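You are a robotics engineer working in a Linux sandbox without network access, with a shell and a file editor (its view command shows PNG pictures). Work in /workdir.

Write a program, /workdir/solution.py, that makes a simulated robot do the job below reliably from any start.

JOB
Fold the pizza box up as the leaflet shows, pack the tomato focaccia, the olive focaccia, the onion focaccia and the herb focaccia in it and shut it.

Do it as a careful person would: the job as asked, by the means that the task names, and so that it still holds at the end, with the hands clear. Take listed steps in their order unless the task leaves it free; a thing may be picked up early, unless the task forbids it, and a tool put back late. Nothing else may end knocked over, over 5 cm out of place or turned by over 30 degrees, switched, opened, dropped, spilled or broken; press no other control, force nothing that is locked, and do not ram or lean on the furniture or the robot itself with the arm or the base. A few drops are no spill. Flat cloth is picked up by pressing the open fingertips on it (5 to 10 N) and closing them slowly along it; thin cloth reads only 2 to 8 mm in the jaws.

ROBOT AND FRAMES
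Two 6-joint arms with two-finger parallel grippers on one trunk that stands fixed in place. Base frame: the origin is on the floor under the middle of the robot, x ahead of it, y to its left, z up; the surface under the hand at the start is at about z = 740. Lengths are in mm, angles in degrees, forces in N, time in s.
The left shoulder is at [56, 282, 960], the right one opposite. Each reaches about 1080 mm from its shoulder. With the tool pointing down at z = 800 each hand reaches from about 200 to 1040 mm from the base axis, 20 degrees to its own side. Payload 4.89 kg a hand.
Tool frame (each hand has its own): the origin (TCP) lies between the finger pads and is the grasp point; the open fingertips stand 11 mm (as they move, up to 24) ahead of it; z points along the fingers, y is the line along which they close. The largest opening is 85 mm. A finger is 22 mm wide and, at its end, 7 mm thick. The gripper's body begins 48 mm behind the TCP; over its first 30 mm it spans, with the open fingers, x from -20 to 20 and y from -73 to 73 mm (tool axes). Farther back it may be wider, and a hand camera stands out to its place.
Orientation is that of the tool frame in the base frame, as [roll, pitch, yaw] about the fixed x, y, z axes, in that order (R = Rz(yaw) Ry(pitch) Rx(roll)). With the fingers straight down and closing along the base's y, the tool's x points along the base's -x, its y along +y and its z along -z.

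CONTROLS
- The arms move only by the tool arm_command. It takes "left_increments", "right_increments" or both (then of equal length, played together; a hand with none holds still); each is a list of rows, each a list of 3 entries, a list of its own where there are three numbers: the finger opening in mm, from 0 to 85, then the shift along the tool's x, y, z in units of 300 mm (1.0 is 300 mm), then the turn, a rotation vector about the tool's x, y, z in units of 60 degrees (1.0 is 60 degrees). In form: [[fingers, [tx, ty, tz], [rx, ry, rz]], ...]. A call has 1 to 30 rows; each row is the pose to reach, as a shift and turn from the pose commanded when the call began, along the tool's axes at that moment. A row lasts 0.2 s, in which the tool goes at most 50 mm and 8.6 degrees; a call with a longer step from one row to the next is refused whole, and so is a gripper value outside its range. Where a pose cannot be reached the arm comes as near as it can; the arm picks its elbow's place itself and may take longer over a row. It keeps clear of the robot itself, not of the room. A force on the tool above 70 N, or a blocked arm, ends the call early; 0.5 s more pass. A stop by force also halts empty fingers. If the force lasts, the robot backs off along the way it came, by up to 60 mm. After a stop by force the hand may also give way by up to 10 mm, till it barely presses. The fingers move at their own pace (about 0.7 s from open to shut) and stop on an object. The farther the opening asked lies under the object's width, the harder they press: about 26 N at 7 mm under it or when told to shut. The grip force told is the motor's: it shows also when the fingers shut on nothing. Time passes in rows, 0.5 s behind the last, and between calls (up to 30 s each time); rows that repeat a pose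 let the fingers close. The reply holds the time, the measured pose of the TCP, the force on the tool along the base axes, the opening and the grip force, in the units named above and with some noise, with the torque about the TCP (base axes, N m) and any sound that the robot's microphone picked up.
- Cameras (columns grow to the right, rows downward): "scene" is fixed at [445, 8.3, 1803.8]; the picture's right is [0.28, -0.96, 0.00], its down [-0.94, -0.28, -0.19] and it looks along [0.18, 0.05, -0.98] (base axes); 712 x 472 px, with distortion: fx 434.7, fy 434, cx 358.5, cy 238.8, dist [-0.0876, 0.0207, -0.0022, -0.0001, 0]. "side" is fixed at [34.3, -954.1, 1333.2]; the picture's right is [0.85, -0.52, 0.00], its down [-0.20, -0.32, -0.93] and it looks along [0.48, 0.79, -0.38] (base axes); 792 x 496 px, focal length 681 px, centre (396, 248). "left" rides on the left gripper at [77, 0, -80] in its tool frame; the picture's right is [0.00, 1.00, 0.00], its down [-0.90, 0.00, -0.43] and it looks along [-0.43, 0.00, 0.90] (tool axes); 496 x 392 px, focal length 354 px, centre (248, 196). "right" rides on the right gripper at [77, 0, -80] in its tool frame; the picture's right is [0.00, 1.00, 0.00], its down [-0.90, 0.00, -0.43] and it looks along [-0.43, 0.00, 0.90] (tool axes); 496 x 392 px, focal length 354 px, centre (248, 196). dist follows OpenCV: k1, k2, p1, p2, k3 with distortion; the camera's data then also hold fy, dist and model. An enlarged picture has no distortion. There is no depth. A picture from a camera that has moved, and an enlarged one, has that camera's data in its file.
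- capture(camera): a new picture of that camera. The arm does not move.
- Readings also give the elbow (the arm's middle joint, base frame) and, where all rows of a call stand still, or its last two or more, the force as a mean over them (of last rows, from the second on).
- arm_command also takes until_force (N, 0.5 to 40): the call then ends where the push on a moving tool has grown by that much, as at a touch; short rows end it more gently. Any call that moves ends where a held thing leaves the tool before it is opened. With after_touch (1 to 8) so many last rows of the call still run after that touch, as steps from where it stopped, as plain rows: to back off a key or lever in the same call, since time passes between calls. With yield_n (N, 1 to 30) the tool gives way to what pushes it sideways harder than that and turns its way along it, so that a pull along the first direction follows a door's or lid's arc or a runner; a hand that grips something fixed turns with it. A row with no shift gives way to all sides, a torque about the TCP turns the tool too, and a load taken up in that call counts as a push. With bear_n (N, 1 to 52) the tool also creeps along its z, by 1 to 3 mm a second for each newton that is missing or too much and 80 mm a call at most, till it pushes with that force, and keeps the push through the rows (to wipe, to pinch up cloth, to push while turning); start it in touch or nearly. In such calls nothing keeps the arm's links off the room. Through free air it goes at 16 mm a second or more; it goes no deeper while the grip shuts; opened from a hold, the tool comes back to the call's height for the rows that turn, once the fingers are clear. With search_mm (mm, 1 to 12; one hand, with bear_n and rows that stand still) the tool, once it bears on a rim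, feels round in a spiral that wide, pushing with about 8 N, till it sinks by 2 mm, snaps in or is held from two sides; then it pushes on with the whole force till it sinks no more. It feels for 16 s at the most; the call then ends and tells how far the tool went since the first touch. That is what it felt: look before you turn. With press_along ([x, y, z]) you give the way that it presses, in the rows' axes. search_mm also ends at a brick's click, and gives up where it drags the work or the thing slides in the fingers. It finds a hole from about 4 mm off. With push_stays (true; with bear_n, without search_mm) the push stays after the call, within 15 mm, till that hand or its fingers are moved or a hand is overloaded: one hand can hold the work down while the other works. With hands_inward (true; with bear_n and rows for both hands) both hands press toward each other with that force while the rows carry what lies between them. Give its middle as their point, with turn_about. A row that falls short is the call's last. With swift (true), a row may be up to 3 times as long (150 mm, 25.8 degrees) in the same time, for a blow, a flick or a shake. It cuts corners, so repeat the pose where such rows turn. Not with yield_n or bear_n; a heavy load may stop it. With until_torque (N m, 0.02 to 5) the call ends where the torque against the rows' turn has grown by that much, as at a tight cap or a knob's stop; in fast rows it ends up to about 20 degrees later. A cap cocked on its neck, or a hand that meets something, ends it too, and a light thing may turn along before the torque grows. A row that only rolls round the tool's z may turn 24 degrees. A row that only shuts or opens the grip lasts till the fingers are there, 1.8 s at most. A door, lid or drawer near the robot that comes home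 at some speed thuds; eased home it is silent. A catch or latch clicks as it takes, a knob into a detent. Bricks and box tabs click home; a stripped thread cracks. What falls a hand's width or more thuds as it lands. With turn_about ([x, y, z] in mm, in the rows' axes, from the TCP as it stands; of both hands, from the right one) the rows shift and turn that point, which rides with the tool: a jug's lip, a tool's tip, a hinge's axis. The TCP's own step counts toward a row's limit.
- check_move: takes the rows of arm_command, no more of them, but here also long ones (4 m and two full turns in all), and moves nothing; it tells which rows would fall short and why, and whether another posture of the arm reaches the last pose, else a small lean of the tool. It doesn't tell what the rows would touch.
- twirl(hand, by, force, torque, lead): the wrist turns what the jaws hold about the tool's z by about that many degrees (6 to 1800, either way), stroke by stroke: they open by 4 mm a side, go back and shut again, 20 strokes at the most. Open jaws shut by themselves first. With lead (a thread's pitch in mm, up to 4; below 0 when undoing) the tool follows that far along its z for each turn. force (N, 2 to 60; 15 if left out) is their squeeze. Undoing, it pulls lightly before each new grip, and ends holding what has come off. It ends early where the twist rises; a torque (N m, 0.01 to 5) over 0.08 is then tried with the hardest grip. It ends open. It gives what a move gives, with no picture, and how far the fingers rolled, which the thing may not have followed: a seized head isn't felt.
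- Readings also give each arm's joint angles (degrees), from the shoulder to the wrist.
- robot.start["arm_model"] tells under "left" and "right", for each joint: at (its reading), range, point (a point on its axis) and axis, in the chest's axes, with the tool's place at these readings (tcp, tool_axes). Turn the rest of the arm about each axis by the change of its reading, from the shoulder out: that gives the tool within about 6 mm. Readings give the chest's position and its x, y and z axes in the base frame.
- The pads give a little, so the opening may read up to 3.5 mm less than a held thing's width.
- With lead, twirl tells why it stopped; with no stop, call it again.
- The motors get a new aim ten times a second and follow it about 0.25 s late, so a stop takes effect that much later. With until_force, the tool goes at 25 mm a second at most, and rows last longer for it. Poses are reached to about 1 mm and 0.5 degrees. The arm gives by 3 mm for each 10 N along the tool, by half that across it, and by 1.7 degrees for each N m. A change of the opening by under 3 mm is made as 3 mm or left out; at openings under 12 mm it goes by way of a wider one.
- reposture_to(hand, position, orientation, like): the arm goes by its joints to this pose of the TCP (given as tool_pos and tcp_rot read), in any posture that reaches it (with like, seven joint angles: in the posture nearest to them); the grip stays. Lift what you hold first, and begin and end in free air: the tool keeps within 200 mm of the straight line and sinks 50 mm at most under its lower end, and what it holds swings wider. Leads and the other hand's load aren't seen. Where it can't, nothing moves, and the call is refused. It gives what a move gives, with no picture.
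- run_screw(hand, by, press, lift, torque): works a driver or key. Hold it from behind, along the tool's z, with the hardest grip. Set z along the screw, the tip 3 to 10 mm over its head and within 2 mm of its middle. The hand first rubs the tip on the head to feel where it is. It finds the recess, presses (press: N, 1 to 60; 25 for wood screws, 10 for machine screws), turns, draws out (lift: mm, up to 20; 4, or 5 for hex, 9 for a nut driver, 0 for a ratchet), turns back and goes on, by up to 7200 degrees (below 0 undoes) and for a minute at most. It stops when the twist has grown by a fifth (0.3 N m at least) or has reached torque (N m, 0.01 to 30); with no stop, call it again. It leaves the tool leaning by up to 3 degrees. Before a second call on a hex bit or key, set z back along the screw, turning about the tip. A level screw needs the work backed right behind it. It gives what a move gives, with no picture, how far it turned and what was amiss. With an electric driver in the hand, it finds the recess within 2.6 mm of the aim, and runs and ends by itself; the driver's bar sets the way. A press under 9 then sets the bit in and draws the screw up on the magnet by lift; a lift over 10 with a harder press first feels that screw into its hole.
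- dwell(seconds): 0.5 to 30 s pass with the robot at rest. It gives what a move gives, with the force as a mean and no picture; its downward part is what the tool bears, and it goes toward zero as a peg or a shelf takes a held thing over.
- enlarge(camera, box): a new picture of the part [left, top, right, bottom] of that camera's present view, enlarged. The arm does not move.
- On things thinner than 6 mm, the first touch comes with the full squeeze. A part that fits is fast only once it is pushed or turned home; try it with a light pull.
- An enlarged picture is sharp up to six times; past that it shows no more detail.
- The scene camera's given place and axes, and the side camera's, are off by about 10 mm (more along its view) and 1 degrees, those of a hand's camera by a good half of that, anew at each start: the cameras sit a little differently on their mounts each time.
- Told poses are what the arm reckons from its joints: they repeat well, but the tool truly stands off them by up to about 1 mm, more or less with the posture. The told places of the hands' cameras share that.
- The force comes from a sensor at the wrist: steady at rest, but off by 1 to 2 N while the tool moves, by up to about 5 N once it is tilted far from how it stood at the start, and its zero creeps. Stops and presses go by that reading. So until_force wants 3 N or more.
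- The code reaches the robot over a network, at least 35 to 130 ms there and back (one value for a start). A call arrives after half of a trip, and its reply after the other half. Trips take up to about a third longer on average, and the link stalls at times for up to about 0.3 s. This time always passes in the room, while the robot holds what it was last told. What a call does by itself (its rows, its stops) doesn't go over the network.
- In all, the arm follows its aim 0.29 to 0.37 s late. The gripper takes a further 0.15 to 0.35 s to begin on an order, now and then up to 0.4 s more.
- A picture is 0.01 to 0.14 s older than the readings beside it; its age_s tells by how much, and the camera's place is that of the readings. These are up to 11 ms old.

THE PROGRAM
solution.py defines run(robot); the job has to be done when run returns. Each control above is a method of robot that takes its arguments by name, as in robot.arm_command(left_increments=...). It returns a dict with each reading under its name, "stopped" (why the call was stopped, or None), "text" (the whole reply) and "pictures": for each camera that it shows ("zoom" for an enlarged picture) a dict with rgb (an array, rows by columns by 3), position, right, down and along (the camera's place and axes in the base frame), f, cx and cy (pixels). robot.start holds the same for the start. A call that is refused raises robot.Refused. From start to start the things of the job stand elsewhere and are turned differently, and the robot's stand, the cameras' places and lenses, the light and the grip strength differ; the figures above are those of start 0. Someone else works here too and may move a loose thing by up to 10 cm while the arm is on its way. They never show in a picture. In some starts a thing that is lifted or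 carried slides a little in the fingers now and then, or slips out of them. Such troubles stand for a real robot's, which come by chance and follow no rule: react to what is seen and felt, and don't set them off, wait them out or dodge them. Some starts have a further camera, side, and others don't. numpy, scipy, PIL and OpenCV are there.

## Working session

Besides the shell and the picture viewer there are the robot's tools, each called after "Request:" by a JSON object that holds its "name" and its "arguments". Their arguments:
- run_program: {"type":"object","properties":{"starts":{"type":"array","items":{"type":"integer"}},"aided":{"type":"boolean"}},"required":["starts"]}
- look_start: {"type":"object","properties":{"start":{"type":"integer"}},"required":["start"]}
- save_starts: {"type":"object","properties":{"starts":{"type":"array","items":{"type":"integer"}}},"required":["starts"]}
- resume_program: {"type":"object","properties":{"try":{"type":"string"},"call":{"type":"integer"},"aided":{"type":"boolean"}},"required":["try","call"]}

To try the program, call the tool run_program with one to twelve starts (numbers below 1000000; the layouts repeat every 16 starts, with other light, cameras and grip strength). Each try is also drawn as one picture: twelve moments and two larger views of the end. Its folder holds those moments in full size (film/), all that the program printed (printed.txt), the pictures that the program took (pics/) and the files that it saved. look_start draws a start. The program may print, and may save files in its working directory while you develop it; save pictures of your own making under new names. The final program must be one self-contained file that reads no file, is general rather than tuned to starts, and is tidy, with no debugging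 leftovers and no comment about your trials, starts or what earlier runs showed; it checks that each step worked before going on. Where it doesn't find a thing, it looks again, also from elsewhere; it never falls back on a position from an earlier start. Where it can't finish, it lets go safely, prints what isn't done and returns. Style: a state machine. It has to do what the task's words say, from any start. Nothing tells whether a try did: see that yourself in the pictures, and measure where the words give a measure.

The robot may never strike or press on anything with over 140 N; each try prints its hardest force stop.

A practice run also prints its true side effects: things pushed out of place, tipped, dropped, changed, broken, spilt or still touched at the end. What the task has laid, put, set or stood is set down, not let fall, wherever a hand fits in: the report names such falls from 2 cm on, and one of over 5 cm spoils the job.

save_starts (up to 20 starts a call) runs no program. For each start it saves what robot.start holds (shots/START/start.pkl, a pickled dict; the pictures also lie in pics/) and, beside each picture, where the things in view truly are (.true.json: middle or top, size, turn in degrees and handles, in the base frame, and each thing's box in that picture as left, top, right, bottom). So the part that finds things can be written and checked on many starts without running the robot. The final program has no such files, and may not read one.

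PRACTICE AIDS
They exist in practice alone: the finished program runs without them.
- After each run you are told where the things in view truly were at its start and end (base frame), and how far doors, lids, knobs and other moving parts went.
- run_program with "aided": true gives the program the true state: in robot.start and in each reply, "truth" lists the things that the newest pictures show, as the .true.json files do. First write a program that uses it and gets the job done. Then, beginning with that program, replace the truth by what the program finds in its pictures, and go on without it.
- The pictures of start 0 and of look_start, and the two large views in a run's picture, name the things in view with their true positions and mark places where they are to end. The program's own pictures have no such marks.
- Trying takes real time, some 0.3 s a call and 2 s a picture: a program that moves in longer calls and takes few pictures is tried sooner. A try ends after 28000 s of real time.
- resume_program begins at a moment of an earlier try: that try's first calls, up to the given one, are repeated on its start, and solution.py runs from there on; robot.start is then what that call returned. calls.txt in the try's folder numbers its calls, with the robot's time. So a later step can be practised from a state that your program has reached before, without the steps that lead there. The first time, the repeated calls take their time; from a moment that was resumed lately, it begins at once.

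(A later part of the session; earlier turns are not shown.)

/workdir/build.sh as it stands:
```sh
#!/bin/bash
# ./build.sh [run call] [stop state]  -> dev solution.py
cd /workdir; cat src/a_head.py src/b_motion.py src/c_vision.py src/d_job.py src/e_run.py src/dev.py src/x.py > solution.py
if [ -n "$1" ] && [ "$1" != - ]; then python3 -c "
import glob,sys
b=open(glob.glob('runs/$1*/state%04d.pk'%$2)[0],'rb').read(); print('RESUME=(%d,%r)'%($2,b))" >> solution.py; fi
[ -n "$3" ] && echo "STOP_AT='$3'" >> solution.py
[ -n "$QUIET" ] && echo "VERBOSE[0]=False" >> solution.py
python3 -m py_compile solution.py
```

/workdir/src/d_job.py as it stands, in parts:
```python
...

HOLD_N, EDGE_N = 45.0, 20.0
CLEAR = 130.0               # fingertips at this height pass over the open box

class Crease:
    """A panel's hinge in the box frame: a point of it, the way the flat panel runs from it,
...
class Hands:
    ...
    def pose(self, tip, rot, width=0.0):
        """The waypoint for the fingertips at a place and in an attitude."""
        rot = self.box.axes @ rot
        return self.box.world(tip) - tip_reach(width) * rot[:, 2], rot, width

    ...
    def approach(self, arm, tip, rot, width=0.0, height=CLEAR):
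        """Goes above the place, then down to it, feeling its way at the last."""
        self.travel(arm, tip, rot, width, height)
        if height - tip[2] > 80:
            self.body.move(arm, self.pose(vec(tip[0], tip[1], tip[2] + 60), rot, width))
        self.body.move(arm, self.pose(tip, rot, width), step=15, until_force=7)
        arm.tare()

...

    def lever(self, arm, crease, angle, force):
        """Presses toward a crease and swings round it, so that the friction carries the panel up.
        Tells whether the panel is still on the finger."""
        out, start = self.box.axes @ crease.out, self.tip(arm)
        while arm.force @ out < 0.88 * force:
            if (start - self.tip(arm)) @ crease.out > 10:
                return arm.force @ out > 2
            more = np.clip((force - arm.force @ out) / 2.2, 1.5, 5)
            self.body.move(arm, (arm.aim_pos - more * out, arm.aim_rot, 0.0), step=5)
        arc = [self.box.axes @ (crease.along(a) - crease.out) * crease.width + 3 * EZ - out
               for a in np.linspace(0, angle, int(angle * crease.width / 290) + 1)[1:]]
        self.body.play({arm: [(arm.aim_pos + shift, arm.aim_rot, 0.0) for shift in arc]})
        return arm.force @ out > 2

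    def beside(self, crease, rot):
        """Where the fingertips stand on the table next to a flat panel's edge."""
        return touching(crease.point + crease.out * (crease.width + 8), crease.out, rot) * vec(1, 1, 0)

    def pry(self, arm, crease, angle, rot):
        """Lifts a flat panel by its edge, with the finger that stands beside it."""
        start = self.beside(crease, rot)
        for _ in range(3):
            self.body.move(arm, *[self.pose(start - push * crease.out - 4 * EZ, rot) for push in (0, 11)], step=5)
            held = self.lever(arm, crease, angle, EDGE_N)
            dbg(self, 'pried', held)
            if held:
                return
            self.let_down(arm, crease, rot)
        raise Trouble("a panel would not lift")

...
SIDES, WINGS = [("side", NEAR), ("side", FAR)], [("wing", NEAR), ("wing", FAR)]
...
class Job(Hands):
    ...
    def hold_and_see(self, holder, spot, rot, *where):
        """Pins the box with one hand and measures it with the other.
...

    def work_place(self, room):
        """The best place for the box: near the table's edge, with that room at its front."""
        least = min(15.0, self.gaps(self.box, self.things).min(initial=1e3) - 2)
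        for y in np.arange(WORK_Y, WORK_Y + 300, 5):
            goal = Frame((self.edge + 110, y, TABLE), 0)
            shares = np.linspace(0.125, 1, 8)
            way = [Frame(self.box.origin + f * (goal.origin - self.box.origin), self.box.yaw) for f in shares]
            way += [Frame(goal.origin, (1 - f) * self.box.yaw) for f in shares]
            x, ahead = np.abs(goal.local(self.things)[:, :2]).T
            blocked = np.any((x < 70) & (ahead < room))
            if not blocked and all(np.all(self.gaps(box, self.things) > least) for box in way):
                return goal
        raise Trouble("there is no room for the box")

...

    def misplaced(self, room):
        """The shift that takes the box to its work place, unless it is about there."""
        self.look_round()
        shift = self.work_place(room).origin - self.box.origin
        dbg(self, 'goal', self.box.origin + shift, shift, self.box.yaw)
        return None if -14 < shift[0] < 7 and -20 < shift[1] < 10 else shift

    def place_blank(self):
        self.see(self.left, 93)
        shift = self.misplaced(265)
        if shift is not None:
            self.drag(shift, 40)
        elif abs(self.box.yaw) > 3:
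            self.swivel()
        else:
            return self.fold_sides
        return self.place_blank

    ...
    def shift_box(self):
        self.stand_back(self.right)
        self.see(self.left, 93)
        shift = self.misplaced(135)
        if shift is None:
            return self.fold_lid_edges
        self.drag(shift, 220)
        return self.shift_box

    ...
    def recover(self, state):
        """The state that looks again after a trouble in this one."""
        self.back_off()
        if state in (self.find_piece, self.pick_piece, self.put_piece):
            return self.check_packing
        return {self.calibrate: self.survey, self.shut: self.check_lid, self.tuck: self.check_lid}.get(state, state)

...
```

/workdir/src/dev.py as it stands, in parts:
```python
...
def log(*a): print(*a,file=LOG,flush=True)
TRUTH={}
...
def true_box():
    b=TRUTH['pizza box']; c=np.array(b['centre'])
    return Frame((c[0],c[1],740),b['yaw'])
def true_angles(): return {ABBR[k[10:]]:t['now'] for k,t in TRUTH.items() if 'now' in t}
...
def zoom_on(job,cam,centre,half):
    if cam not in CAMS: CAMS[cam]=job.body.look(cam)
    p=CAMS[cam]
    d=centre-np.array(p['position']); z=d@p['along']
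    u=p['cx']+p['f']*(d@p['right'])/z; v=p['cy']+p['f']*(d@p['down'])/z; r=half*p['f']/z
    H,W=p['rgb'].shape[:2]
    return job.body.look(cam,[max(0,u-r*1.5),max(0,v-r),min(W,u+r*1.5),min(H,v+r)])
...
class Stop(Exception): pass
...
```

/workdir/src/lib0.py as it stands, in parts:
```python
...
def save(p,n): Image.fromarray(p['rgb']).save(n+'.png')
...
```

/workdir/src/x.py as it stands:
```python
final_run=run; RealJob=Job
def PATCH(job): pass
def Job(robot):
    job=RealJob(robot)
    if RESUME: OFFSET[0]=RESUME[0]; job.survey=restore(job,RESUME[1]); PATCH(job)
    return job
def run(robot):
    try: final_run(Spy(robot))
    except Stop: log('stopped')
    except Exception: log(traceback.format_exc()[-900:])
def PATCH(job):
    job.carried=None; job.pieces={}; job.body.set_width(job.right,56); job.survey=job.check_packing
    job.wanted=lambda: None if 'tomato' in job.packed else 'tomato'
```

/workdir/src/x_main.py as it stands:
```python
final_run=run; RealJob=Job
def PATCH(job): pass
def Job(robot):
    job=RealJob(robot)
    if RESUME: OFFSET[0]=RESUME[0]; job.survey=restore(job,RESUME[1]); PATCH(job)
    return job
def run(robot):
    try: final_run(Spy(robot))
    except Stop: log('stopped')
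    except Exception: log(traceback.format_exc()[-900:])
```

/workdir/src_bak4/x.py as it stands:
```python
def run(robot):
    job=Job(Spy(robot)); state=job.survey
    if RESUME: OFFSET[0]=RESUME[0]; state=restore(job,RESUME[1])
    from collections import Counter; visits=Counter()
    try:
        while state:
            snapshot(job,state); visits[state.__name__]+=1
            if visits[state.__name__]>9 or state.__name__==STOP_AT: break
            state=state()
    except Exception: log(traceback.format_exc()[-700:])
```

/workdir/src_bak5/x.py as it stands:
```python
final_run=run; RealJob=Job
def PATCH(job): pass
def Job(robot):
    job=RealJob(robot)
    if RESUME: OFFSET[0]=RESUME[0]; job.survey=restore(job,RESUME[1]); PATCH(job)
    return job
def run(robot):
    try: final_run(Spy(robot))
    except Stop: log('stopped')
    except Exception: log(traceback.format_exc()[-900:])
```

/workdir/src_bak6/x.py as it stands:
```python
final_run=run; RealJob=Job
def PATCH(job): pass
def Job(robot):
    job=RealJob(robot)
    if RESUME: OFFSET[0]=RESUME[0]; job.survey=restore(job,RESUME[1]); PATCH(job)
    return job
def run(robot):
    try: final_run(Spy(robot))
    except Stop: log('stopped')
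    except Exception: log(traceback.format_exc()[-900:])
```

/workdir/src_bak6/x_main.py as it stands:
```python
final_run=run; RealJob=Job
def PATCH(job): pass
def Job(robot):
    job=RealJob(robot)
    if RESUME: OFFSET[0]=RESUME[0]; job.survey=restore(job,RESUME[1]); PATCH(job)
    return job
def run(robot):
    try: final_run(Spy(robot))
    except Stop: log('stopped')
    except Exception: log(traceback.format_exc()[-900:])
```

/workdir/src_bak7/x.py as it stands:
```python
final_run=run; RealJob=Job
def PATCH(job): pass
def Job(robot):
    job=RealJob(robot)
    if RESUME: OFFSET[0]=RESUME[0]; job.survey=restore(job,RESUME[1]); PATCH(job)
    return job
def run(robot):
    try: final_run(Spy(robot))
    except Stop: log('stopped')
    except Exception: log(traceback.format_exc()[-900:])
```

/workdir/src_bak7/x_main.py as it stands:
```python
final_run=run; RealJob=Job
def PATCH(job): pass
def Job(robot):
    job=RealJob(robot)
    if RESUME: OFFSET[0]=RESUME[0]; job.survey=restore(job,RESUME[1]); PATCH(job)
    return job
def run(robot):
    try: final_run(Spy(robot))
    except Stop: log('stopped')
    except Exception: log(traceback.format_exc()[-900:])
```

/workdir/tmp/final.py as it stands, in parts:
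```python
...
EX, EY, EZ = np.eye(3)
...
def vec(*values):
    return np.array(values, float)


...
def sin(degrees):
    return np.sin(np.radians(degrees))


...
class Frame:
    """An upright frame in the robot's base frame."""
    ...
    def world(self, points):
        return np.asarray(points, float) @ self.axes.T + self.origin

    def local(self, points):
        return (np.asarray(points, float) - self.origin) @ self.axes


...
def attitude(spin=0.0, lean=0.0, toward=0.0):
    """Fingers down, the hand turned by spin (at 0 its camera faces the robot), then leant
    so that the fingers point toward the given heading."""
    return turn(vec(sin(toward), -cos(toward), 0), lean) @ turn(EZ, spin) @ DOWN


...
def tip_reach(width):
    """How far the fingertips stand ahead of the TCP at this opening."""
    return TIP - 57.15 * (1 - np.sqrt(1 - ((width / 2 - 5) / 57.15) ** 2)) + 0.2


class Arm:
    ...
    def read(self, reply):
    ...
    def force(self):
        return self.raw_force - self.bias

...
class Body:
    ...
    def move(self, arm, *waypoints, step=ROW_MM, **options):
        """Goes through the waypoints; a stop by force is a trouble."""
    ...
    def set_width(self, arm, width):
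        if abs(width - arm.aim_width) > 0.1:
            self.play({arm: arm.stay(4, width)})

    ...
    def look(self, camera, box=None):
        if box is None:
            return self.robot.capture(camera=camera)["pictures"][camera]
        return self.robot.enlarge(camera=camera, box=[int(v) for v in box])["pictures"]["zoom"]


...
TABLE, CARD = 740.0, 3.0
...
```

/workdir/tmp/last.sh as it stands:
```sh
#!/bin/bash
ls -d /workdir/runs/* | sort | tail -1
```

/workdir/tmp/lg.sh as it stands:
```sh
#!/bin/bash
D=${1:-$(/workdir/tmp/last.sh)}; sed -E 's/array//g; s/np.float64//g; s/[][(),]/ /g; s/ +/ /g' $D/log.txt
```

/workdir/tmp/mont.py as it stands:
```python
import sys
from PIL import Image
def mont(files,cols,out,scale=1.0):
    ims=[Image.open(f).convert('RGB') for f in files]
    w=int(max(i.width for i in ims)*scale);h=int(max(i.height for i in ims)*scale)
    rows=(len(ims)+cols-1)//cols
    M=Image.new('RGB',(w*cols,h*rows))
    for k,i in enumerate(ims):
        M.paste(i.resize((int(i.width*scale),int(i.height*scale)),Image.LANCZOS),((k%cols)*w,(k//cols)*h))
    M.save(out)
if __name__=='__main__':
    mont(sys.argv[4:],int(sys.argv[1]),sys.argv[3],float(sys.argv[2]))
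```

Request:
{"name": "resume_program", "arguments": {"try": "064_start1635", "call": 288, "aided": true}}

```text
start 1635: the program ran to its end; ended at 868 s after 195 calls; force stops 0; side effects: tomato focaccia was let fall 4 cm into its place; picture: runs/068_start1635/film.png
truly, at the start (base frame, mm): pizza box middle [750.0, 148.0, 741.0], turned 5.0 degrees; tomato focaccia middle [744.0, -224.0, 760.0], turned -89.0 degrees; pizza box inside top [750.0, 150.0, 743.0], turned 5.0 degrees; olive focaccia middle [824.0, -218.0, 760.0], turned -95.0 degrees; onion focaccia middle [904.0, -229.0, 760.0], turned -89.0 degrees; herb focaccia middle [984.0, -223.0, 760.0], turned -95.0 degrees; pizza box left side middle [635.0, 138.0, 741.0], turned to 0.0 degrees (shut 90.0, open 0.0); pizza box left front ear middle [647.0, 16.0, 741.0], turned to -0.0 degrees (shut 90.0, open 0.0); pizza box left back ear middle [624.0, 257.0, 741.0], turned to 0.0 degrees (shut 90.0, open 0.0); focaccia board middle [864.0, -224.0, 745.0], turned -92.0 degrees; pizza box front wall middle [761.0, 28.0, 741.0], turned to -0.0 degrees (shut 90.0, open 0.0); pizza box wall top middle [764.0, 1.0, 741.0], turned to -0.0 degrees (shut 90.0, open 0.0); pizza box back wall middle [739.0, 269.0, 741.0], turned to -0.0 degrees (shut 90.0, open 0.0); pizza box inner wall middle [766.0, -26.0, 741.0], turned to 0.0 degrees (shut 90.0, open 0.0); pizza box left lid wing middle [623.0, 377.0, 741.0], turned to 0.0 degrees (shut 90.0, open 0.0); pizza box right side middle [865.0, 159.0, 741.0], turned to 0.0 degrees (shut 90.0, open 0.0)
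truly, at the end (base frame, mm): pizza box middle [701.0, 109.0, 741.0], turned 0.0 degrees; tomato focaccia middle [725.0, 52.0, 767.0], turned -168.0 degrees; pizza box inside top [701.0, 111.0, 743.0], turned 0.0 degrees; olive focaccia middle [824.0, -218.0, 760.0], turned -95.0 degrees; onion focaccia middle [904.0, -229.0, 760.0], turned -89.0 degrees; herb focaccia middle [984.0, -223.0, 760.0], turned -95.0 degrees; pizza box left lid wing middle [615.0, 312.0, 839.0], turned to 89.6 degrees (shut 90.0, open 0.0); pizza box lid flap middle [702.0, 393.0, 894.0], turned to 59.9 degrees (shut 90.0, open 0.0); pizza box lid middle [702.0, 320.0, 822.0], turned to -0.9 degrees (shut 90.0, open 0.0); pizza box left back ear middle [637.0, 204.0, 766.0], turned to 88.3 degrees (shut 90.0, open 0.0)
truly, parts that move: pizza box left side turns from 90 (shut) to 0 (open) degrees: 0 at the start, 0 to 89.1 on the way, 89.1 at the end; pizza box left front ear turns from 90 (shut) to 0 (open) degrees: -0 at the start, -0 to 89.6 on the way, 89.6 at the end; pizza box left back ear turns from 90 (shut) to 0 (open) degrees: 0 at the start, 0 to 88.3 on the way, 88.3 at the end; pizza box front wall turns from 90 (shut) to 0 (open) degrees: -0 at the start, -0 to 89.4 on the way, 89.4 at the end; pizza box wall top turns from 90 (shut) to 0 (open) degrees: -0 at the start, -0 to 87.7 on the way, 87.7 at the end; pizza box back wall turns from 90 (shut) to 0 (open) degrees: -0 at the start, -0 to 35.8 on the way, 35.8 at the end; pizza box inner wall turns from 90 (shut) to 0 (open) degrees: 0 at the start, 0 to 91.5 on the way, 91.5 at the end; pizza box left lid wing turns from 90 (shut) to 0 (open) degrees: 0 at the start, 0 to 89.6 on the way, 89.6 at the end
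find_piece: the tomato focaccia is not to be seen
find_piece: the tomato focaccia is not to be seen
find_piece: the tomato focaccia is not to be seen
find_piece: the tomato focaccia is not to be seen
find_piece: the tomato focaccia is not to be seen
find_piece: the tomato focaccia is not to be seen
find_piece: the tomato focaccia is not to be seen
find_piece: the tomato focaccia is not to be seen
find_piece: the tomato focaccia is not to be seen
find_piece: the tomato focaccia is not to be seen
Not done: packing the tomato focaccia, packing the olive focaccia, packing the onion focaccia, packing the herb focaccia, shutting the lid
```

```bash
cd /workdir && tmp/lg.sh | head -32 | cut -c1-200
```

```text
== check_packing @278 t=604
 #5 see0 169 0.97 moved 0. -0.7 -0.0 err -0.4 0.4 -0.5 | fB=88 fS=89 BW=36 FL=60 nB=88 WT=88 IW=92 nS=89 FW=89 fW=94 nW=90
 #5 pcs1
== find_piece @282 t=610
 #11 pcs2 olive 821.5 -217.6 750. 85 err -2.5 0.4 0.5 0 tilt 0 ; onion 902.1 -228.5 750. 91 err -1.9 0.5 0.5 0 tilt 0 ; herb 980.2 -223. 750. 85 err -3.8 -0. 0.5 0 tilt 0 ;
 #14 pcs3 onion 901.8 -228. 750. 91 err -2.2 1. 0.5 0 tilt 0 ; herb 981.5 -222.7 750. 85 err -2.5 0.3 0.5 0 tilt 0 ;
 #17 pcs4 herb 981.4 -222. 750. 85 err -2.6 1. 0.5 0 tilt 0 ;
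 #20 pcs5
 TROUBLE the tomato focaccia is not to be seen 'find_piece:1325' 
 #20 trouble | nF=90 | R 1.3 1. 99.1 F 0.9 0.1 0.3 
== check_packing @298 t=632
 #24 see6 170 0.96 moved 0. -0.1 0.0 err -0.4 0.3 -0.5 | 
 #24 pcs7
== find_piece @301 t=636
 #30 pcs8 olive 821.9 -217.7 750. 85 err -2.1 0.3 0.5 0 tilt 0 ; onion 902.4 -228.6 750. 91 err -1.6 0.4 0.5 0 tilt 0 ; herb 981.3 -223.1 750. 84 err -2.7 -0.1 0.5 -1 tilt 0 ;
 #33 pcs9 onion 901.7 -227.8 750. 91 err -2.3 1.2 0.5 0 tilt 0 ; herb 981.1 -222.5 750. 85 err -2.9 0.5 0.5 0 tilt 0 ;
 #36 pcs10 herb 981.3 -222.1 750. 85 err -2.7 0.9 0.5 0 tilt 0 ;
 #39 pcs11
 TROUBLE the tomato focaccia is not to be seen 'find_piece:1325' 
 #39 trouble | | R -0.5 0. 100.4 F 0.5 0.4 0.8 
== check_packing @317 t=657
 #43 see12 163 0.94 moved -0.1 0.4 -0.0 err -0.5 0.7 -0.6 | 
 #43 pcs13
== find_piece @320 t=661
 #49 pcs14 olive 821.6 -217.4 750. 85 err -2.4 0.6 0.5 0 tilt 0 ; onion 902.4 -228.5 750. 91 err -1.6 0.5 0.5 0 tilt 0 ; herb 980.3 -223. 750. 84 err -3.7 0. 0.5 -1 tilt 0 ;
 #52 pcs15 onion 901.8 -227.9 750. 91 err -2.2 1.1 0.5 0 tilt 0 ; herb 981.6 -222.6 750. 84 err -2.4 0.4 0.5 -1 tilt 0 ;
 #55 pcs16 herb 981.2 -222.2 750. 85 err -2.8 0.8 0.5 0 tilt 0 ;
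 #58 pcs17
 TROUBLE the tomato focaccia is not to be seen 'find_piece:1325' 
 #58 trouble | | R -0.6 -0.4 99.7 F 0.4 0.1 0.4 
== check_packing @336 t=681
 #62 see18 170 0.98 moved -0.1 -0.1 0.0 err -0.5 0.6 -0.5 | 
```

```bash
cd /workdir && ls runs/055_start31/state* | tail -22 | tr '\n' ' '; grep '==' runs/055_start31/log.txt | tail -8; cp src/x_main.py src/x.py && cat >> src/x.py <<'EOF'
def PATCH(job):
    real=job.held_place; once=[1]
    job.laid=set(job.packed)
    def held_place():
        if once:
            once.pop(); job.body.set_width(job.right,56); job.body.set_width(job.right,45.6)
        return real()
    job.held_place=held_place
EOF
```

```text
runs/055_start31/state0233.pk runs/055_start31/state0237.pk runs/055_start31/state0255.pk runs/055_start31/state0258.pk runs/055_start31/state0262.pk runs/055_start31/state0271.pk runs/055_start31/state0283.pk runs/055_start31/state0291.pk runs/055_start31/state0295.pk runs/055_start31/state0298.pk runs/055_start31/state0310.pk runs/055_start31/state0318.pk runs/055_start31/state0322.pk runs/055_start31/state0325.pk runs/055_start31/state0337.pk runs/055_start31/state0345.pk runs/055_start31/state0349.pk runs/055_start31/state0352.pk runs/055_start31/state0364.pk runs/055_start31/state0372.pk runs/055_start31/state0376.pk runs/055_start31/state0393.pk == put_piece @337 t=656
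== check_packing @345 t=669
== find_piece @349 t=674
== pick_piece @352 t=678
== put_piece @364 t=693
== check_packing @372 t=705
== shut @376 t=710
== check_lid @393 t=761
```

```bash
cd /workdir && QUIET=1 ./build.sh 055_start31 364 shut
```

```text
(no output)
```

Request:
{"name": "resume_program", "arguments": {"try": "055_start31", "call": 364, "aided": true}}

```text
start 31: the program ran to its end; ended at 693 s after 0 calls; force stops 0; side effects: focaccia is still touched; picture: runs/069_start31/film.png
truly, at the start (base frame, mm): pizza box middle [835.0, 98.0, 741.0], turned -2.0 degrees; tomato focaccia middle [944.0, -401.0, 760.0], turned 6.0 degrees; pizza box inside top [835.0, 100.0, 743.0], turned -2.0 degrees; olive focaccia middle [932.0, -322.0, 760.0], turned 0.0 degrees; onion focaccia middle [936.0, -242.0, 760.0], turned 6.0 degrees; herb focaccia middle [925.0, -162.0, 760.0], turned 0.0 degrees; pizza box left back ear middle [723.0, 221.0, 741.0], turned to 0.0 degrees (shut 90.0, open 0.0); pizza box left lid wing middle [736.0, 340.0, 741.0], turned to 0.0 degrees (shut 90.0, open 0.0); pizza box back wall middle [838.0, 219.0, 741.0], turned to -0.0 degrees (shut 90.0, open 0.0); pizza box lid middle [842.0, 334.0, 741.0], turned to 0.0 degrees (shut 90.0, open 0.0); pizza box left side middle [719.0, 101.0, 741.0], turned to 0.0 degrees (shut 90.0, open 0.0); pizza box lid flap middle [845.0, 445.0, 741.0], turned to 0.0 degrees (shut 90.0, open 0.0); pizza box right lid wing middle [948.0, 334.0, 741.0], turned to 0.0 degrees (shut 90.0, open 0.0); pizza box right back ear middle [954.0, 215.0, 741.0], turned to 0.0 degrees (shut 90.0, open 0.0); pizza box right side middle [951.0, 94.0, 741.0], turned to 0.0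 degrees (shut 90.0, open 0.0); pizza box left front ear middle [716.0, -21.0, 741.0], turned to -0.0 degrees (shut 90.0, open 0.0)
truly, at the end (base frame, mm): pizza box middle [752.0, 92.0, 741.0], turned -5.0 degrees; tomato focaccia middle [794.0, 126.0, 753.0], turned -5.0 degrees; pizza box inside top [753.0, 93.0, 743.0], turned -5.0 degrees; olive focaccia middle [717.0, 132.0, 753.0], turned -5.0 degrees; onion focaccia middle [790.0, 60.0, 753.0], turned -4.0 degrees; herb focaccia middle [925.0, -162.0, 760.0], turned 0.0 degrees; focaccia board middle [934.0, -282.0, 745.0], turned 3.0 degrees; pizza box lid flap middle [775.0, 374.0, 895.0], turned to 60.2 degrees (shut 90.0, open 0.0); pizza box lid middle [769.0, 301.0, 823.0], turned to -0.8 degrees (shut 90.0, open 0.0); pizza box left lid wing middle [682.0, 300.0, 840.0], turned to 90.2 degrees (shut 90.0, open 0.0); pizza box right lid wing middle [855.0, 286.0, 840.0], turned to 91.8 degrees (shut 90.0, open 0.0); pizza box front wall middle [745.0, -5.0, 766.0], turned to 89.4 degrees (shut 90.0, open 0.0); pizza box wall top middle [745.0, -2.0, 790.0], turned to 87.0 degrees (shut 90.0, open 0.0); pizza box right side middle [844.0, 84.0, 766.0], turned to 89.0 degrees (shut 90.0, open 0.0); pizza box back wall middle [762.0, 207.0, 756.0], turned to 36.1 degrees (shut 90.0, open 0.0); pizza box left back ear middle [695.0, 191.0, 766.0], turned to 87.5 degrees (shut 90.0, open 0.0)
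truly, parts that move: pizza box left back ear turns from 90 (shut) to 0 (open) degrees: 0 at the start, 0 to 87.5 on the way, 87.5 at the end; pizza box left lid wing turns from 90 (shut) to 0 (open) degrees: 0 at the start, 0 to 90.2 on the way, 90.2 at the end; pizza box back wall turns from 90 (shut) to 0 (open) degrees: -0 at the start, -0 to 36.1 on the way, 36.1 at the end; pizza box lid turns from 90 (shut) to 0 (open) degrees: 0 at the start, -0.8 to 0 on the way, -0.8 at the end; pizza box left side turns from 90 (shut) to 0 (open) degrees: 0 at the start, 0 to 89 on the way, 89 at the end; pizza box lid flap turns from 90 (shut) to 0 (open) degrees: 0 at the start, 0 to 60.2 on the way, 60.2 at the end; pizza box right lid wing turns from 90 (shut) to 0 (open) degrees: 0 at the start, 0 to 91.8 on the way, 91.8 at the end; pizza box right back ear turns from 90 (shut) to 0 (open) degrees: 0 at the start, 0 to 87.6 on the way, 87.5 at the end
```

```bash
cd /workdir && tmp/lg.sh | head -24 | cut -c1-130
```

```text
== put_piece @364 t=693
Traceback most recent call last :
 File "solution.py" line 1608 in run
 try: final_run Spy robot 
 ~~~~~~~~~^^^^^^^^^^^^
 File "solution.py" line 1477 in run
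 state = state 
 File "solution.py" line 1385 in put_piece
 arm kind = self.right self.carried.kind
 ^^^^^^^^^^^^^^^^^
AttributeError: 'tuple' object has no attribute 'kind'
```

```bash
cd /workdir && echo "    job.carried=Grasp('herb',*job.carried[-3:])" >> src/x.py && QUIET=1 ./build.sh 055_start31 364 shut
```

```text
(no output)
```

Request:
{"name": "resume_program", "arguments": {"try": "055_start31", "call": 364, "aided": true}}

```text
start 31: the program ran to its end; ended at 773 s after 61 calls; force stops 0; side effects: none; picture: runs/070_start31/film.png
truly, at the start (base frame, mm): pizza box middle [835.0, 98.0, 741.0], turned -2.0 degrees; tomato focaccia middle [944.0, -401.0, 760.0], turned 6.0 degrees; pizza box inside top [835.0, 100.0, 743.0], turned -2.0 degrees; olive focaccia middle [932.0, -322.0, 760.0], turned 0.0 degrees; onion focaccia middle [936.0, -242.0, 760.0], turned 6.0 degrees; herb focaccia middle [925.0, -162.0, 760.0], turned 0.0 degrees; pizza box left back ear middle [723.0, 221.0, 741.0], turned to 0.0 degrees (shut 90.0, open 0.0); pizza box left lid wing middle [736.0, 340.0, 741.0], turned to 0.0 degrees (shut 90.0, open 0.0); pizza box back wall middle [838.0, 219.0, 741.0], turned to -0.0 degrees (shut 90.0, open 0.0); pizza box lid middle [842.0, 334.0, 741.0], turned to 0.0 degrees (shut 90.0, open 0.0); pizza box left side middle [719.0, 101.0, 741.0], turned to 0.0 degrees (shut 90.0, open 0.0); pizza box lid flap middle [845.0, 445.0, 741.0], turned to 0.0 degrees (shut 90.0, open 0.0); pizza box right lid wing middle [948.0, 334.0, 741.0], turned to 0.0 degrees (shut 90.0, open 0.0); pizza box right back ear middle [954.0, 215.0, 741.0], turned to 0.0 degrees (shut 90.0, open 0.0); pizza box right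 side middle [951.0, 94.0, 741.0], turned to 0.0 degrees (shut 90.0, open 0.0); pizza box left front ear middle [716.0, -21.0, 741.0], turned to -0.0 degrees (shut 90.0, open 0.0)
truly, at the end (base frame, mm): pizza box middle [753.0, 92.0, 741.0], turned -5.0 degrees; tomato focaccia middle [794.0, 126.0, 753.0], turned -5.0 degrees; pizza box inside top [753.0, 93.0, 743.0], turned -5.0 degrees; olive focaccia middle [718.0, 137.0, 753.0], turned -3.0 degrees; onion focaccia middle [790.0, 60.0, 753.0], turned -4.0 degrees; herb focaccia middle [711.0, 67.0, 753.0], turned -4.0 degrees; pizza box wall top middle [745.0, -1.0, 790.0], turned to 87.0 degrees (shut 90.0, open 0.0); pizza box lid flap middle [775.0, 374.0, 895.0], turned to 60.2 degrees (shut 90.0, open 0.0); pizza box front wall middle [745.0, -5.0, 766.0], turned to 89.4 degrees (shut 90.0, open 0.0); pizza box left side middle [661.0, 99.0, 766.0], turned to 89.0 degrees (shut 90.0, open 0.0); pizza box right side middle [844.0, 84.0, 766.0], turned to 89.0 degrees (shut 90.0, open 0.0); pizza box lid middle [769.0, 301.0, 823.0], turned to -0.8 degrees (shut 90.0, open 0.0); pizza box left lid wing middle [682.0, 300.0, 840.0], turned to 90.2 degrees (shut 90.0, open 0.0); pizza box right lid wing middle [855.0, 286.0, 840.0], turned to 91.8 degrees (shut 90.0, open 0.0); pizza box left back ear middle [695.0, 191.0, 766.0], turned to 87.5 degrees (shut 90.0, open 0.0); pizza box right back ear middle [825.0, 181.0, 766.0], turned to 87.5 degrees (shut 90.0, open 0.0)
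truly, parts that move: pizza box left back ear turns from 90 (shut) to 0 (open) degrees: 0 at the start, 0 to 87.5 on the way, 87.5 at the end; pizza box left lid wing turns from 90 (shut) to 0 (open) degrees: 0 at the start, 0 to 90.2 on the way, 90.2 at the end; pizza box back wall turns from 90 (shut) to 0 (open) degrees: -0 at the start, -0 to 36.1 on the way, 36 at the end; pizza box lid turns from 90 (shut) to 0 (open) degrees: 0 at the start, -0.8 to 0 on the way, -0.8 at the end; pizza box left side turns from 90 (shut) to 0 (open) degrees: 0 at the start, 0 to 89 on the way, 89 at the end; pizza box lid flap turns from 90 (shut) to 0 (open) degrees: 0 at the start, 0 to 60.2 on the way, 60.2 at the end; pizza box right lid wing turns from 90 (shut) to 0 (open) degrees: 0 at the start, 0 to 91.8 on the way, 91.8 at the end; pizza box right back ear turns from 90 (shut) to 0 (open) degrees: 0 at the start, 0 to 87.5 on the way, 87.5 at the end
The herb focaccia has slipped out of the fingers.
pick_piece: the right hand was stopped: stopped in row 4 (right hand): the force on the tool changed by as much as was asked; the commanded pose now lies on the row's line, as far along as the tool got
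```

```bash
cd /workdir && tmp/lg.sh | head -24 | cut -c1-130
```

```text
== put_piece @364 t=693
 #10 feel 0.1 | FL=60 nW=90 fW=92 FW=89 WT=87 fS=89 BW=36 nB=88 nS=89 fB=88 | R -38.2 -27.2 69.1 F 0.2 -0.2 -0.2 
 #10 set False True 45.6 0.1 | | R -38.2 -27.2 69.1 F 0.2 -0.2 -0.2 
== check_packing @376 t=710
 #16 see0 186 0.91 moved -0.2 -0. -0.0 err 0.2 -0.4 0.4 | IW=92
 #16 pcs1 onion 789.3 61.5 741.5 175 err -0.7 1.5 -1. -1 tilt 0 ; herb 714.2 67.7 741.5 175 err -0.8 0.7 -1. 0 tilt 0 ; tomato 793
== find_piece @380 t=715
 #19 pcs2 olive 717.2 132.9 741.5 175 err 0.2 0.9 -1. 0 tilt 0 ; herb 714.5 67.9 741.5 175 err -0.5 0.9 -1. 0 tilt 0 ; onion 790.4
== pick_piece @383 t=720
 #22 pcs3 olive 717.9 133.4 741.5 176 err 0.9 1.4 -1. 1 tilt 0 ; herb 715.5 68. 741.5 176 err 0.5 1. -1. 1 tilt 0 ; onion 788.7 61
 STOP stopped in row 4 right hand : the force on the tool changed by as much as was asked; the commanded pose now l
 TROUBLE the right hand was stopped: stopped in row 4 right hand : the force on the tool changed by as much as was asked; the co '
 #24 trouble | nF=90 | R -34.1 -25.7 14.1 F 0.2 -0.4 -0.2 
== check_packing @389 t=727
 #28 see4 186 0.92 moved 0.1 0.1 0.0 err -0.6 -0.3 0.4 | 
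 #28 pcs5 onion 789.4 60.9 741.5 176 err -0.6 0.9 -1. 0 tilt 0 ; herb 714.3 68.4 741.5 176 err -0.7 0.4 -1. 1 tilt 0 ; tomato 793.
== find_piece @392 t=731
 #31 pcs6 olive 717.7 138. 741.5 177 err -0.3 1. -1. 0 tilt 0 ; herb 715. 68.6 741.5 176 err 0. 0.6 -1. 1 tilt 0 ; onion 790.4 61.
== pick_piece @395 t=736
 #34 pcs7 olive 718.1 138.3 741.5 177 err 0.1 1.3 -1. 0 tilt 0 ; herb 715.3 68.4 741.5 176 err 0.3 0.4 -1. 1 tilt 0 ; onion 788.7 
 #37 gripped 46.0 2.3 | | R -35.1 -25.8 3.3 F -0.3 0.9 0.5 
 #43 feel 1.7 | | R -35.1 -25.9 3.3 F 0.1 0.5 0.5 
== put_piece @407 t=750
 #51 feel 1.2 | | R -39. -28.5 68.1 F 0.3 -0.3 -0.7 
```

```bash
cd /workdir; grep -B1 -A1 'pried False' runs/062_start1669/log.txt runs/062_start1752/log.txt runs/055_*/log.txt | grep pried | sed -E 's/array//g; s/[][(),]/ /g; s/ +/ /g; s/runs.//; s/.log.txt//' | cut -c1-120
cp src/x_main.py src/x.py && cat >> src/x.py <<'EOF'
def PATCH(job):
    def st(tag):
        arm=job.left; job.body.look('side'); T=true_angles(); tb=true_box()
        log(tag,'tip',tb.local(arm.pos+tip_reach(0)*arm.rot[:,2]),'aim',tb.local(arm.aim_pos+tip_reach(0)*arm.aim_rot[:,2]),'F',arm.force@job.box.axes,'nW',T['nW'],'LID',T['LID'],'BW',T['BW'],'box',tb.origin[:2],'wz',TRUTH['pizza box left lid wing']['centre'][2],'R',job.right.force)
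    def go():
        job.hold_and_see(job.right, (0, 205), attitude(-8, 40, 82), 330, WINGS + ["flap"])
        arm,rot=job.left,attitude(); crease=Crease((-87,212,1.5),-EX,40)
        job.approach(arm, job.beside(crease, rot) + 8 * EZ, rot, height=75); st('above')
        start=job.beside(crease,rot)
        job.body.move(arm,job.pose(start-4*EZ,rot),step=5); st('down')
        job.body.move(arm,job.pose(start-11*crease.out-4*EZ,rot),step=5); st('in')
        out=job.box.axes@crease.out
        for i in range(5):
            if arm.force@out>17.6: break
            more = np.clip((20 - arm.force @ out) / 2.2, 1.5, 5)
            job.body.move(arm, (arm.aim_pos - more * out, arm.aim_rot, 0.0), step=5); st('more')
        p=zoom_on(job,'side',job.box.world(vec(-125,212,10)),40); Image.fromarray(p['rgb']).save('z0.png')
        for i in range(6):
            job.body.move(arm,(arm.aim_pos+1.5*EZ,arm.aim_rot,0.0)); st('up')
        p=zoom_on(job,'side',job.box.world(vec(-125,212,10)),40); Image.fromarray(p['rgb']).save('z1.png')
        raise Stop()
    job.survey=go
EOF
QUIET=1 ./build.sh 062_start1686 208; ls runs/062_start1686/pics | grep -c side; python3 -c "
import json,glob
print(glob.glob('shots/6/pics/*'))"
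```

```text
062_start1669: #84 pried False | | L 132.8 -10. 26.9 F 0.6 0.4 -0.9 
062_start1669- #89 pried True | fS=42 | L 135.8 -9.3 32.1 F 15.1 -0.1 5.6 
062_start1669: #236 pried False | fW=7 | L 121.4 212.1 22.2 F -0.2 -0. -0.4 
062_start1669- #241 pried True | fW=50 | L 122.1 212.4 25.5 F 10.9 0.5 3.6 
062_start1752: #84 pried False | fS=4 | L 131. -10.2 27.9 F 0.5 0.3 -1.3 
062_start1752- #89 pried True | fS=46 | L 133.7 -9.6 30.6 F 11.6 -0.2 2.1 
055_start18: #73 pried False | fS=7 | L 132.3 -9.9 26.7 F 0.2 -0.1 -0.4 
055_start18- #78 pried True | fS=47 | L 134. -9.3 29.6 F 10.8 -0.9 2.2 
055_start24: #84 pried False | | L 132.6 -9.7 27.9 F 1.4 -0.7 -0.2 
055_start24- #89 pried True | fS=43 | L 136.5 -9.3 31.3 F 14.4 -1. 4.5 
055_start24: #255 pried False | fW=3 | L 121.4 212.6 22.3 F -0.3 0.9 -1.3 
055_start24- #260 pried True | fW=46 | L 124.7 212.5 26.6 F 12.8 0.9 3.4 
055_start28: #74 pried False | | L 133. -9.9 27.6 F 0.1 -0.3 -0.6 
055_start28- #79 pried True | fS=42 | L 134.8 -9. 32.3 F 15.3 0.5 5.5 
055_start31: #62 pried False | | L 132.9 -9.7 27. F -0.2 0.2 -0.8 
055_start31- #67 pried True | fS=43 | L 136.1 -9.6 32. F 13.2 -0.1 4.8 
055_start31: #192 pried False | | L -123. 212.2 22.5 F -1.3 0.3 0. 
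055_start31- #196 pried True | nW=33 | L -128.3 212. 21.4 F -18.5 -0.6 3.7 
055_start31: #209 pried False | fW=8 | L 121.7 212.1 21.8 F 0.9 -0.2 -0.2 
055_start31- #213 pried True | fW=48 | L 124.4 212.3 23.8 F 9.3 -0.9 -0.1 
2
['shots/6/pics/000_scene.png', 'shots/6/pics/000_left.json', 'shots/6/pics/000_left.png', 'shots/6/pics/000_side.true.json', 'shots/6/pics/000_scene.json', 'shots/6/pics/000_scene.true.json', 'shots/6/pics/000_right.true.json', 'shots/6/pics/000_right.png', 'shots/6/pics/000_left.true.json', 'shots/6/pics/000_side.json', 'shots/6/pics/000_right.json', 'shots/6/pics/000_side.png']
```

Request:
{"name": "resume_program", "arguments": {"try": "062_start1686", "call": 208, "aided": true}}

```text
start 1686: the program ran to its end; ended at 495 s after 30 calls; force stops 0; side effects: pizza carton lid is still touched; picture: runs/071_start1686/film.png
truly, at the start (base frame, mm): pizza box middle [627.0, 121.0, 741.0], turned -3.0 degrees; tomato focaccia middle [767.0, -153.0, 760.0], turned -168.0 degrees; pizza box inside top [627.0, 123.0, 743.0], turned -3.0 degrees; olive focaccia middle [787.0, -231.0, 760.0], turned -174.0 degrees; onion focaccia middle [792.0, -311.0, 760.0], turned -168.0 degrees; herb focaccia middle [812.0, -389.0, 760.0], turned -174.0 degrees; focaccia board middle [789.0, -271.0, 745.0], turned -171.0 degrees; pizza box back wall middle [633.0, 242.0, 741.0], turned to -0.0 degrees (shut 90.0, open 0.0); pizza box left back ear middle [518.0, 247.0, 741.0], turned to 0.0 degrees (shut 90.0, open 0.0); pizza box left side middle [512.0, 126.0, 741.0], turned to 0.0 degrees (shut 90.0, open 0.0); pizza box right back ear middle [748.0, 236.0, 741.0], turned to 0.0 degrees (shut 90.0, open 0.0); pizza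 box right side middle [743.0, 115.0, 741.0], turned to 0.0 degrees (shut 90.0, open 0.0); pizza box inner wall middle [619.0, -54.0, 741.0], turned to 0.0 degrees (shut 90.0, open 0.0); pizza box lid middle [638.0, 357.0, 741.0], turned to 0.0 degrees (shut 90.0, open 0.0); pizza box front wall middle [621.0, 0.0, 741.0], turned to -0.0 degrees (shut 90.0, open 0.0); pizza box left lid wing middle [533.0, 365.0, 741.0], turned to 0.0 degrees (shut 90.0, open 0.0)
truly, at the end (base frame, mm): pizza box middle [597.0, 96.0, 742.0], turned -4.0 degrees; tomato focaccia middle [767.0, -153.0, 760.0], turned -168.0 degrees; olive focaccia middle [787.0, -231.0, 760.0], turned -174.0 degrees; onion focaccia middle [792.0, -311.0, 760.0], turned -168.0 degrees; herb focaccia middle [812.0, -389.0, 760.0], turned -174.0 degrees; pizza box left lid wing middle [507.0, 342.0, 742.0], turned to 0.2 degrees (shut 90.0, open 0.0); pizza box lid middle [612.0, 332.0, 741.0], turned to 0.1 degrees (shut 90.0, open 0.0); pizza box back wall middle [605.0, 216.0, 741.0], turned to -0.0 degrees (shut 90.0, open 0.0); pizza box left back ear middle [539.0, 194.0, 766.0], turned to 87.6 degrees (shut 90.0, open 0.0); pizza box right back ear middle [668.0, 185.0, 766.0], turned to 88.7 degrees (shut 90.0, open 0.0); pizza box right lid wing middle [718.0, 328.0, 742.0], turned to 0.1 degrees (shut 90.0, open 0.0); pizza box lid flap middle [619.0, 442.0, 741.0], turned to 0.0 degrees (shut 90.0, open 0.0); pizza box left side middle [506.0, 102.0, 766.0], turned to 89.0 degrees (shut 90.0, open 0.0); pizza box right side middle [689.0, 90.0, 766.0], turned to 89.0 degrees (shut 90.0, open 0.0); pizza box wall top middle [592.0, 3.0, 790.0], turned to 86.5 degrees (shut 90.0, open 0.0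); pizza box front wall middle [591.0, -1.0, 766.0], turned to 89.4 degrees (shut 90.0, open 0.0)
truly, parts that move: pizza box back wall turns from 90 (shut) to 0 (open) degrees: -0 at the start, -0.2 to -0 on the way, -0 at the end; pizza box left back ear turns from 90 (shut) to 0 (open) degrees: 0 at the start, -10.3 to 148.2 on the way, 87.6 at the end; pizza box left side turns from 90 (shut) to 0 (open) degrees: 0 at the start, -0.1 to 139.5 on the way, 89 at the end; pizza box right back ear turns from 90 (shut) to 0 (open) degrees: 0 at the start, -9.7 to 149.8 on the way, 88.7 at the end; pizza box right side turns from 90 (shut) to 0 (open) degrees: 0 at the start, 0 to 139.2 on the way, 89 at the end; pizza box inner wall turns from 90 (shut) to 0 (open) degrees: 0 at the start, 0 to 121.6 on the way, 92.6 at the end; pizza box lid turns from 90 (shut) to 0 (open) degrees: 0 at the start, 0 to 0.1 on the way, 0.1 at the end; pizza box front wall turns from 90 (shut) to 0 (open) degrees: -0 at the start, -0 to 92.1 on the way, 89.4 at the end
```

```bash
cd /workdir && tmp/lg.sh | head -24 | cut -c1-200; D=$(tmp/last.sh); python3 tmp/mont.py 2 0.6 tmp/m.png $D/z0.png $D/z1.png
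```

```text
== go @208 t=462
 #8 see0 217 0.99 moved 1.2 2. 0.2 err 2.6 0.2 0.6 nW=2 0 fW=-0 0 FL=-2 0 | WT=86 fB=89 nB=88 FW=89 IW=93 nF=90 fF=90 fS=89 nS=89
above tip -144.8 210.8 8.4 aim -145.3 210.9 8.1 F 0. 0. 0. nW 0.1 LID 0.1 BW -0.0 box 597. 96. wz 742.0 R -9. -6.6 45.2 
down tip -145.6 211. -3.7 aim -145.6 211. -3.9 F 0.2 0.3 -0.5 nW 0.1 LID 0.1 BW -0.0 box 597. 96. wz 742.0 R -8.5 -5.7 44.8 
in tip -142.6 210.8 -4.4 aim -134.5 211. -4. F -19.9 0.4 6.3 nW 0.1 LID 0.1 BW -0.0 box 597. 96. wz 742.0 R -8.2 -5.8 44.5 
up tip -142.6 210.8 -4.3 aim -134.5 211. -2.5 F -19. 0.7 0.6 nW 0.1 LID 0.1 BW -0.0 box 597. 96. wz 742.0 R -8.1 -6.1 44.5 
up tip -142.6 210.8 -4.3 aim -134.5 211. -1. F -18.2 0.7 -2.3 nW 0.1 LID 0.1 BW -0.0 box 597. 96. wz 742.0 R -8.1 -5.9 44.4 
up tip -142.6 210.8 -4.3 aim -134.5 211. 0.5 F -16.7 0.8 -8.1 nW 0.2 LID 0.1 BW -0.0 box 597. 96. wz 742.0 R -8.3 -6.2 44.8 
up tip -142.5 210.8 -4. aim -134.5 211. 2. F -15.9 0.7 -10. nW 0.2 LID 0.1 BW -0.0 box 597. 96. wz 742.0 R -8. -6.1 44.8 
up tip -142.6 210.6 -2.6 aim -134.5 211. 3.5 F -16.6 -1.1 -9.8 nW 0.2 LID 0.1 BW -0.0 box 597. 96. wz 742.0 R -8.4 -5.7 44.6 
up tip -142.4 210.5 -0.7 aim -134.5 211. 5. F -16.8 -0.9 -10.3 nW 0.2 LID 0.1 BW -0.0 box 597. 96. wz 742.0 R -8.1 -5.6 44.9 
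stopped
```

View /workdir/tmp/m.png

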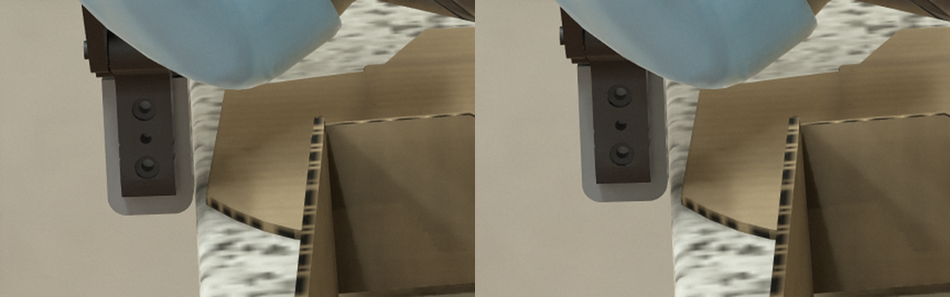

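```bash
cd /workdir && grep -h ' goal ' runs/062_*/log.txt | sed -E 's/[][(),]/ /g; s/ +/ /g' | awk '{printf "%s:%s,%s/%s  ",$1,$6,$7,$9} END{print ""}' | fold -w 200; cp src/x_main.py src/x.py && python3 - <<'EOF'
p='src/d_job.py'; s=open(p).read()
def rep(a,b):
    global s
    assert s.count(a)==1,(a,s.count(a)); s=s.replace(a,b)
rep('''    def work_place(self, room):
        """The best place for the box: near the table's edge, with that room at its front."""
''','''    def work_place(self, room, pried_at):
        """The best place for the box, with that room at its front. The near panel that is to be
        pried up at that Y stands out over the table's edge."""
''')
rep("""            goal = Frame((self.edge + 110, y, TABLE), 0)
""","""            goal = Frame((self.edge + 110 + pried_at * sin(self.box.yaw), y, TABLE), 0)
""")
rep("    def misplaced(self, room):","    def misplaced(self, room, pried_at):")
rep("self.work_place(room).origin","self.work_place(room, pried_at).origin")
rep("-14 < shift[0] < 7 and","-9 < shift[0] < 8 and")
rep("self.misplaced(265)","self.misplaced(265, 0)")
rep("self.misplaced(135)","self.misplaced(135, 212)")
rep("""        for _ in range(3):
            self.body.move(arm, *[self.pose(start - push""","""        for force in EDGE_N:
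            self.body.move(arm, *[self.pose(start - push""")
rep("self.lever(arm, crease, angle, EDGE_N)","self.lever(arm, crease, angle, force)")
rep("HOLD_N, EDGE_N = 45.0, 20.0\n","HOLD_N = 45.0               # the push that pins the card\nEDGE_N = 20.0, 20.0, 26.0   # the pushes on a panel's edge, one for each go at lifting it\n")
rep("""        return {self.calibrate: self.survey,""","""        if state == self.fold_lid_edges and self.angles.get(WINGS[0], 0) < 12:
            self.edge -= 4          # the finger may have met the table's edge before the wing
            return self.shift_box
        return {self.calibrate: self.survey,""")
open(p,'w').write(s)
m=open('mkfinal.py').read().replace('angle, EDGE_N)','angle, force)'); open('mkfinal.py','w').write(m)
EOF
grep -n 'def put_piece' -A24 src/d_job.py
```

```text
#22:-36.8,-39.3/-3.4  #33:-2.1,-0.8/-3.5  #47:-0.4,-0.8/-0.5  #241:-5.8,-4.4/-1.4  #22:-35.,38.3/11.7  #33:-2.2,6.2/10.8  #46:-8.5,5.3/1.2  #182:-15.4,4.6/-0.3  #193:-1.8,0.4/0.4  #22:-61.5,-48.5/5.2 
 #33:-2.3,-7.1/4.4  #46:-4.9,-7.5/1.0  #183:-9.6,-18.4/-0.2  #23:-25.6,-24.2/1.6  #34:-0.7,-3.4/0.9  #201:-8.9,-125.5/0.7  #213:-8.2,-22.1/2.2  #224:-2.3,-2.6/2.7  #22:-103.6,47.5/-4.9  #34:-6.,11.2/-
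7.8  #45:0.3,0.6/-7.9  #58:3.8,-0.4/-0.8  #209:-2.1,0.8/-1.9  #22:-38.7,-30.6/-2.7  #33:-2.8,-4.7/-2.9  #208:-8.6,-4.3/-3.6  #22:-83.6,-71.6/-11.2  #33:-8.8,-12.3/-10.9  #46:-3.9,-13.4/-0.8  #210:-12.
6,-13.6/-1.9  #22:-111.2,-143.3/7.4  #36:-10.7,-24.6/8.4  #47:-0.2,-3.8/8.3  #60:-4.6,-4.1/1.0  #195:-10.9,-4.4/-0.3  #22:-65.9,1.5/-0.1  #33:-0.7,0.8/-1.5  #171:-7.9,-74.5/-3.2  #184:-5.9,-9.8/-2.3  
#22:-52.6,91./-11.9  #33:-1.1,14.5/-14.4  #44:0.5,0.9/-14.6  #57:6.2,-0.5/-0.9  #209:-0.6,0.2/-1.9  
717:    def put_piece(self):
718-        arm, kind = self.right, self.carried.kind
719-        slot = vec(*SLOTS[kind], CARD)
720-        over, rot, _ = self.pose(vec(*slot[:2], OVER), attitude(0, self.carried.lean, 0), arm.aim_width)
721-        held = self.carry(arm.aim_pos + (OVER - self.tip(arm)[2]) * EZ, arm.aim_rot, 15) and self.carry(over, rot, 30)
722-        place = self.held_place() if held else None
723-        if place is not None:
724-            off = self.box.axes @ ((slot - self.box.local(place)) * vec(1, 0, 1))
725-            goal = arm.aim_pos + off
726-            held = self.carry(goal - off[2] * EZ, rot, 10) and self.carry(goal, rot, 10, until_force=4)
727-        dbg(self, 'set', place is not None, held, arm.width, arm.grip)
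728-        if held and place is not None:
729-            self.laid.add(kind)
730-        else:
731-            print(f"The {kind} focaccia has slipped out of the fingers.")
732-        self.body.set_width(arm, 56)
733-        self.carried = None
734-        self.pieces[kind] = Piece((*arm.tip[:2], TABLE + CARD), self.box.yaw)
735-        self.rise(arm, 100)
736-        return self.check_packing
737-
738-    # ------------------------------------------------------------------------ shutting
739-
740-    def shut(self):
741-        self.pin(self.right, (0, -88), attitude(0, 40, 90), 20, WALL + 4)
```

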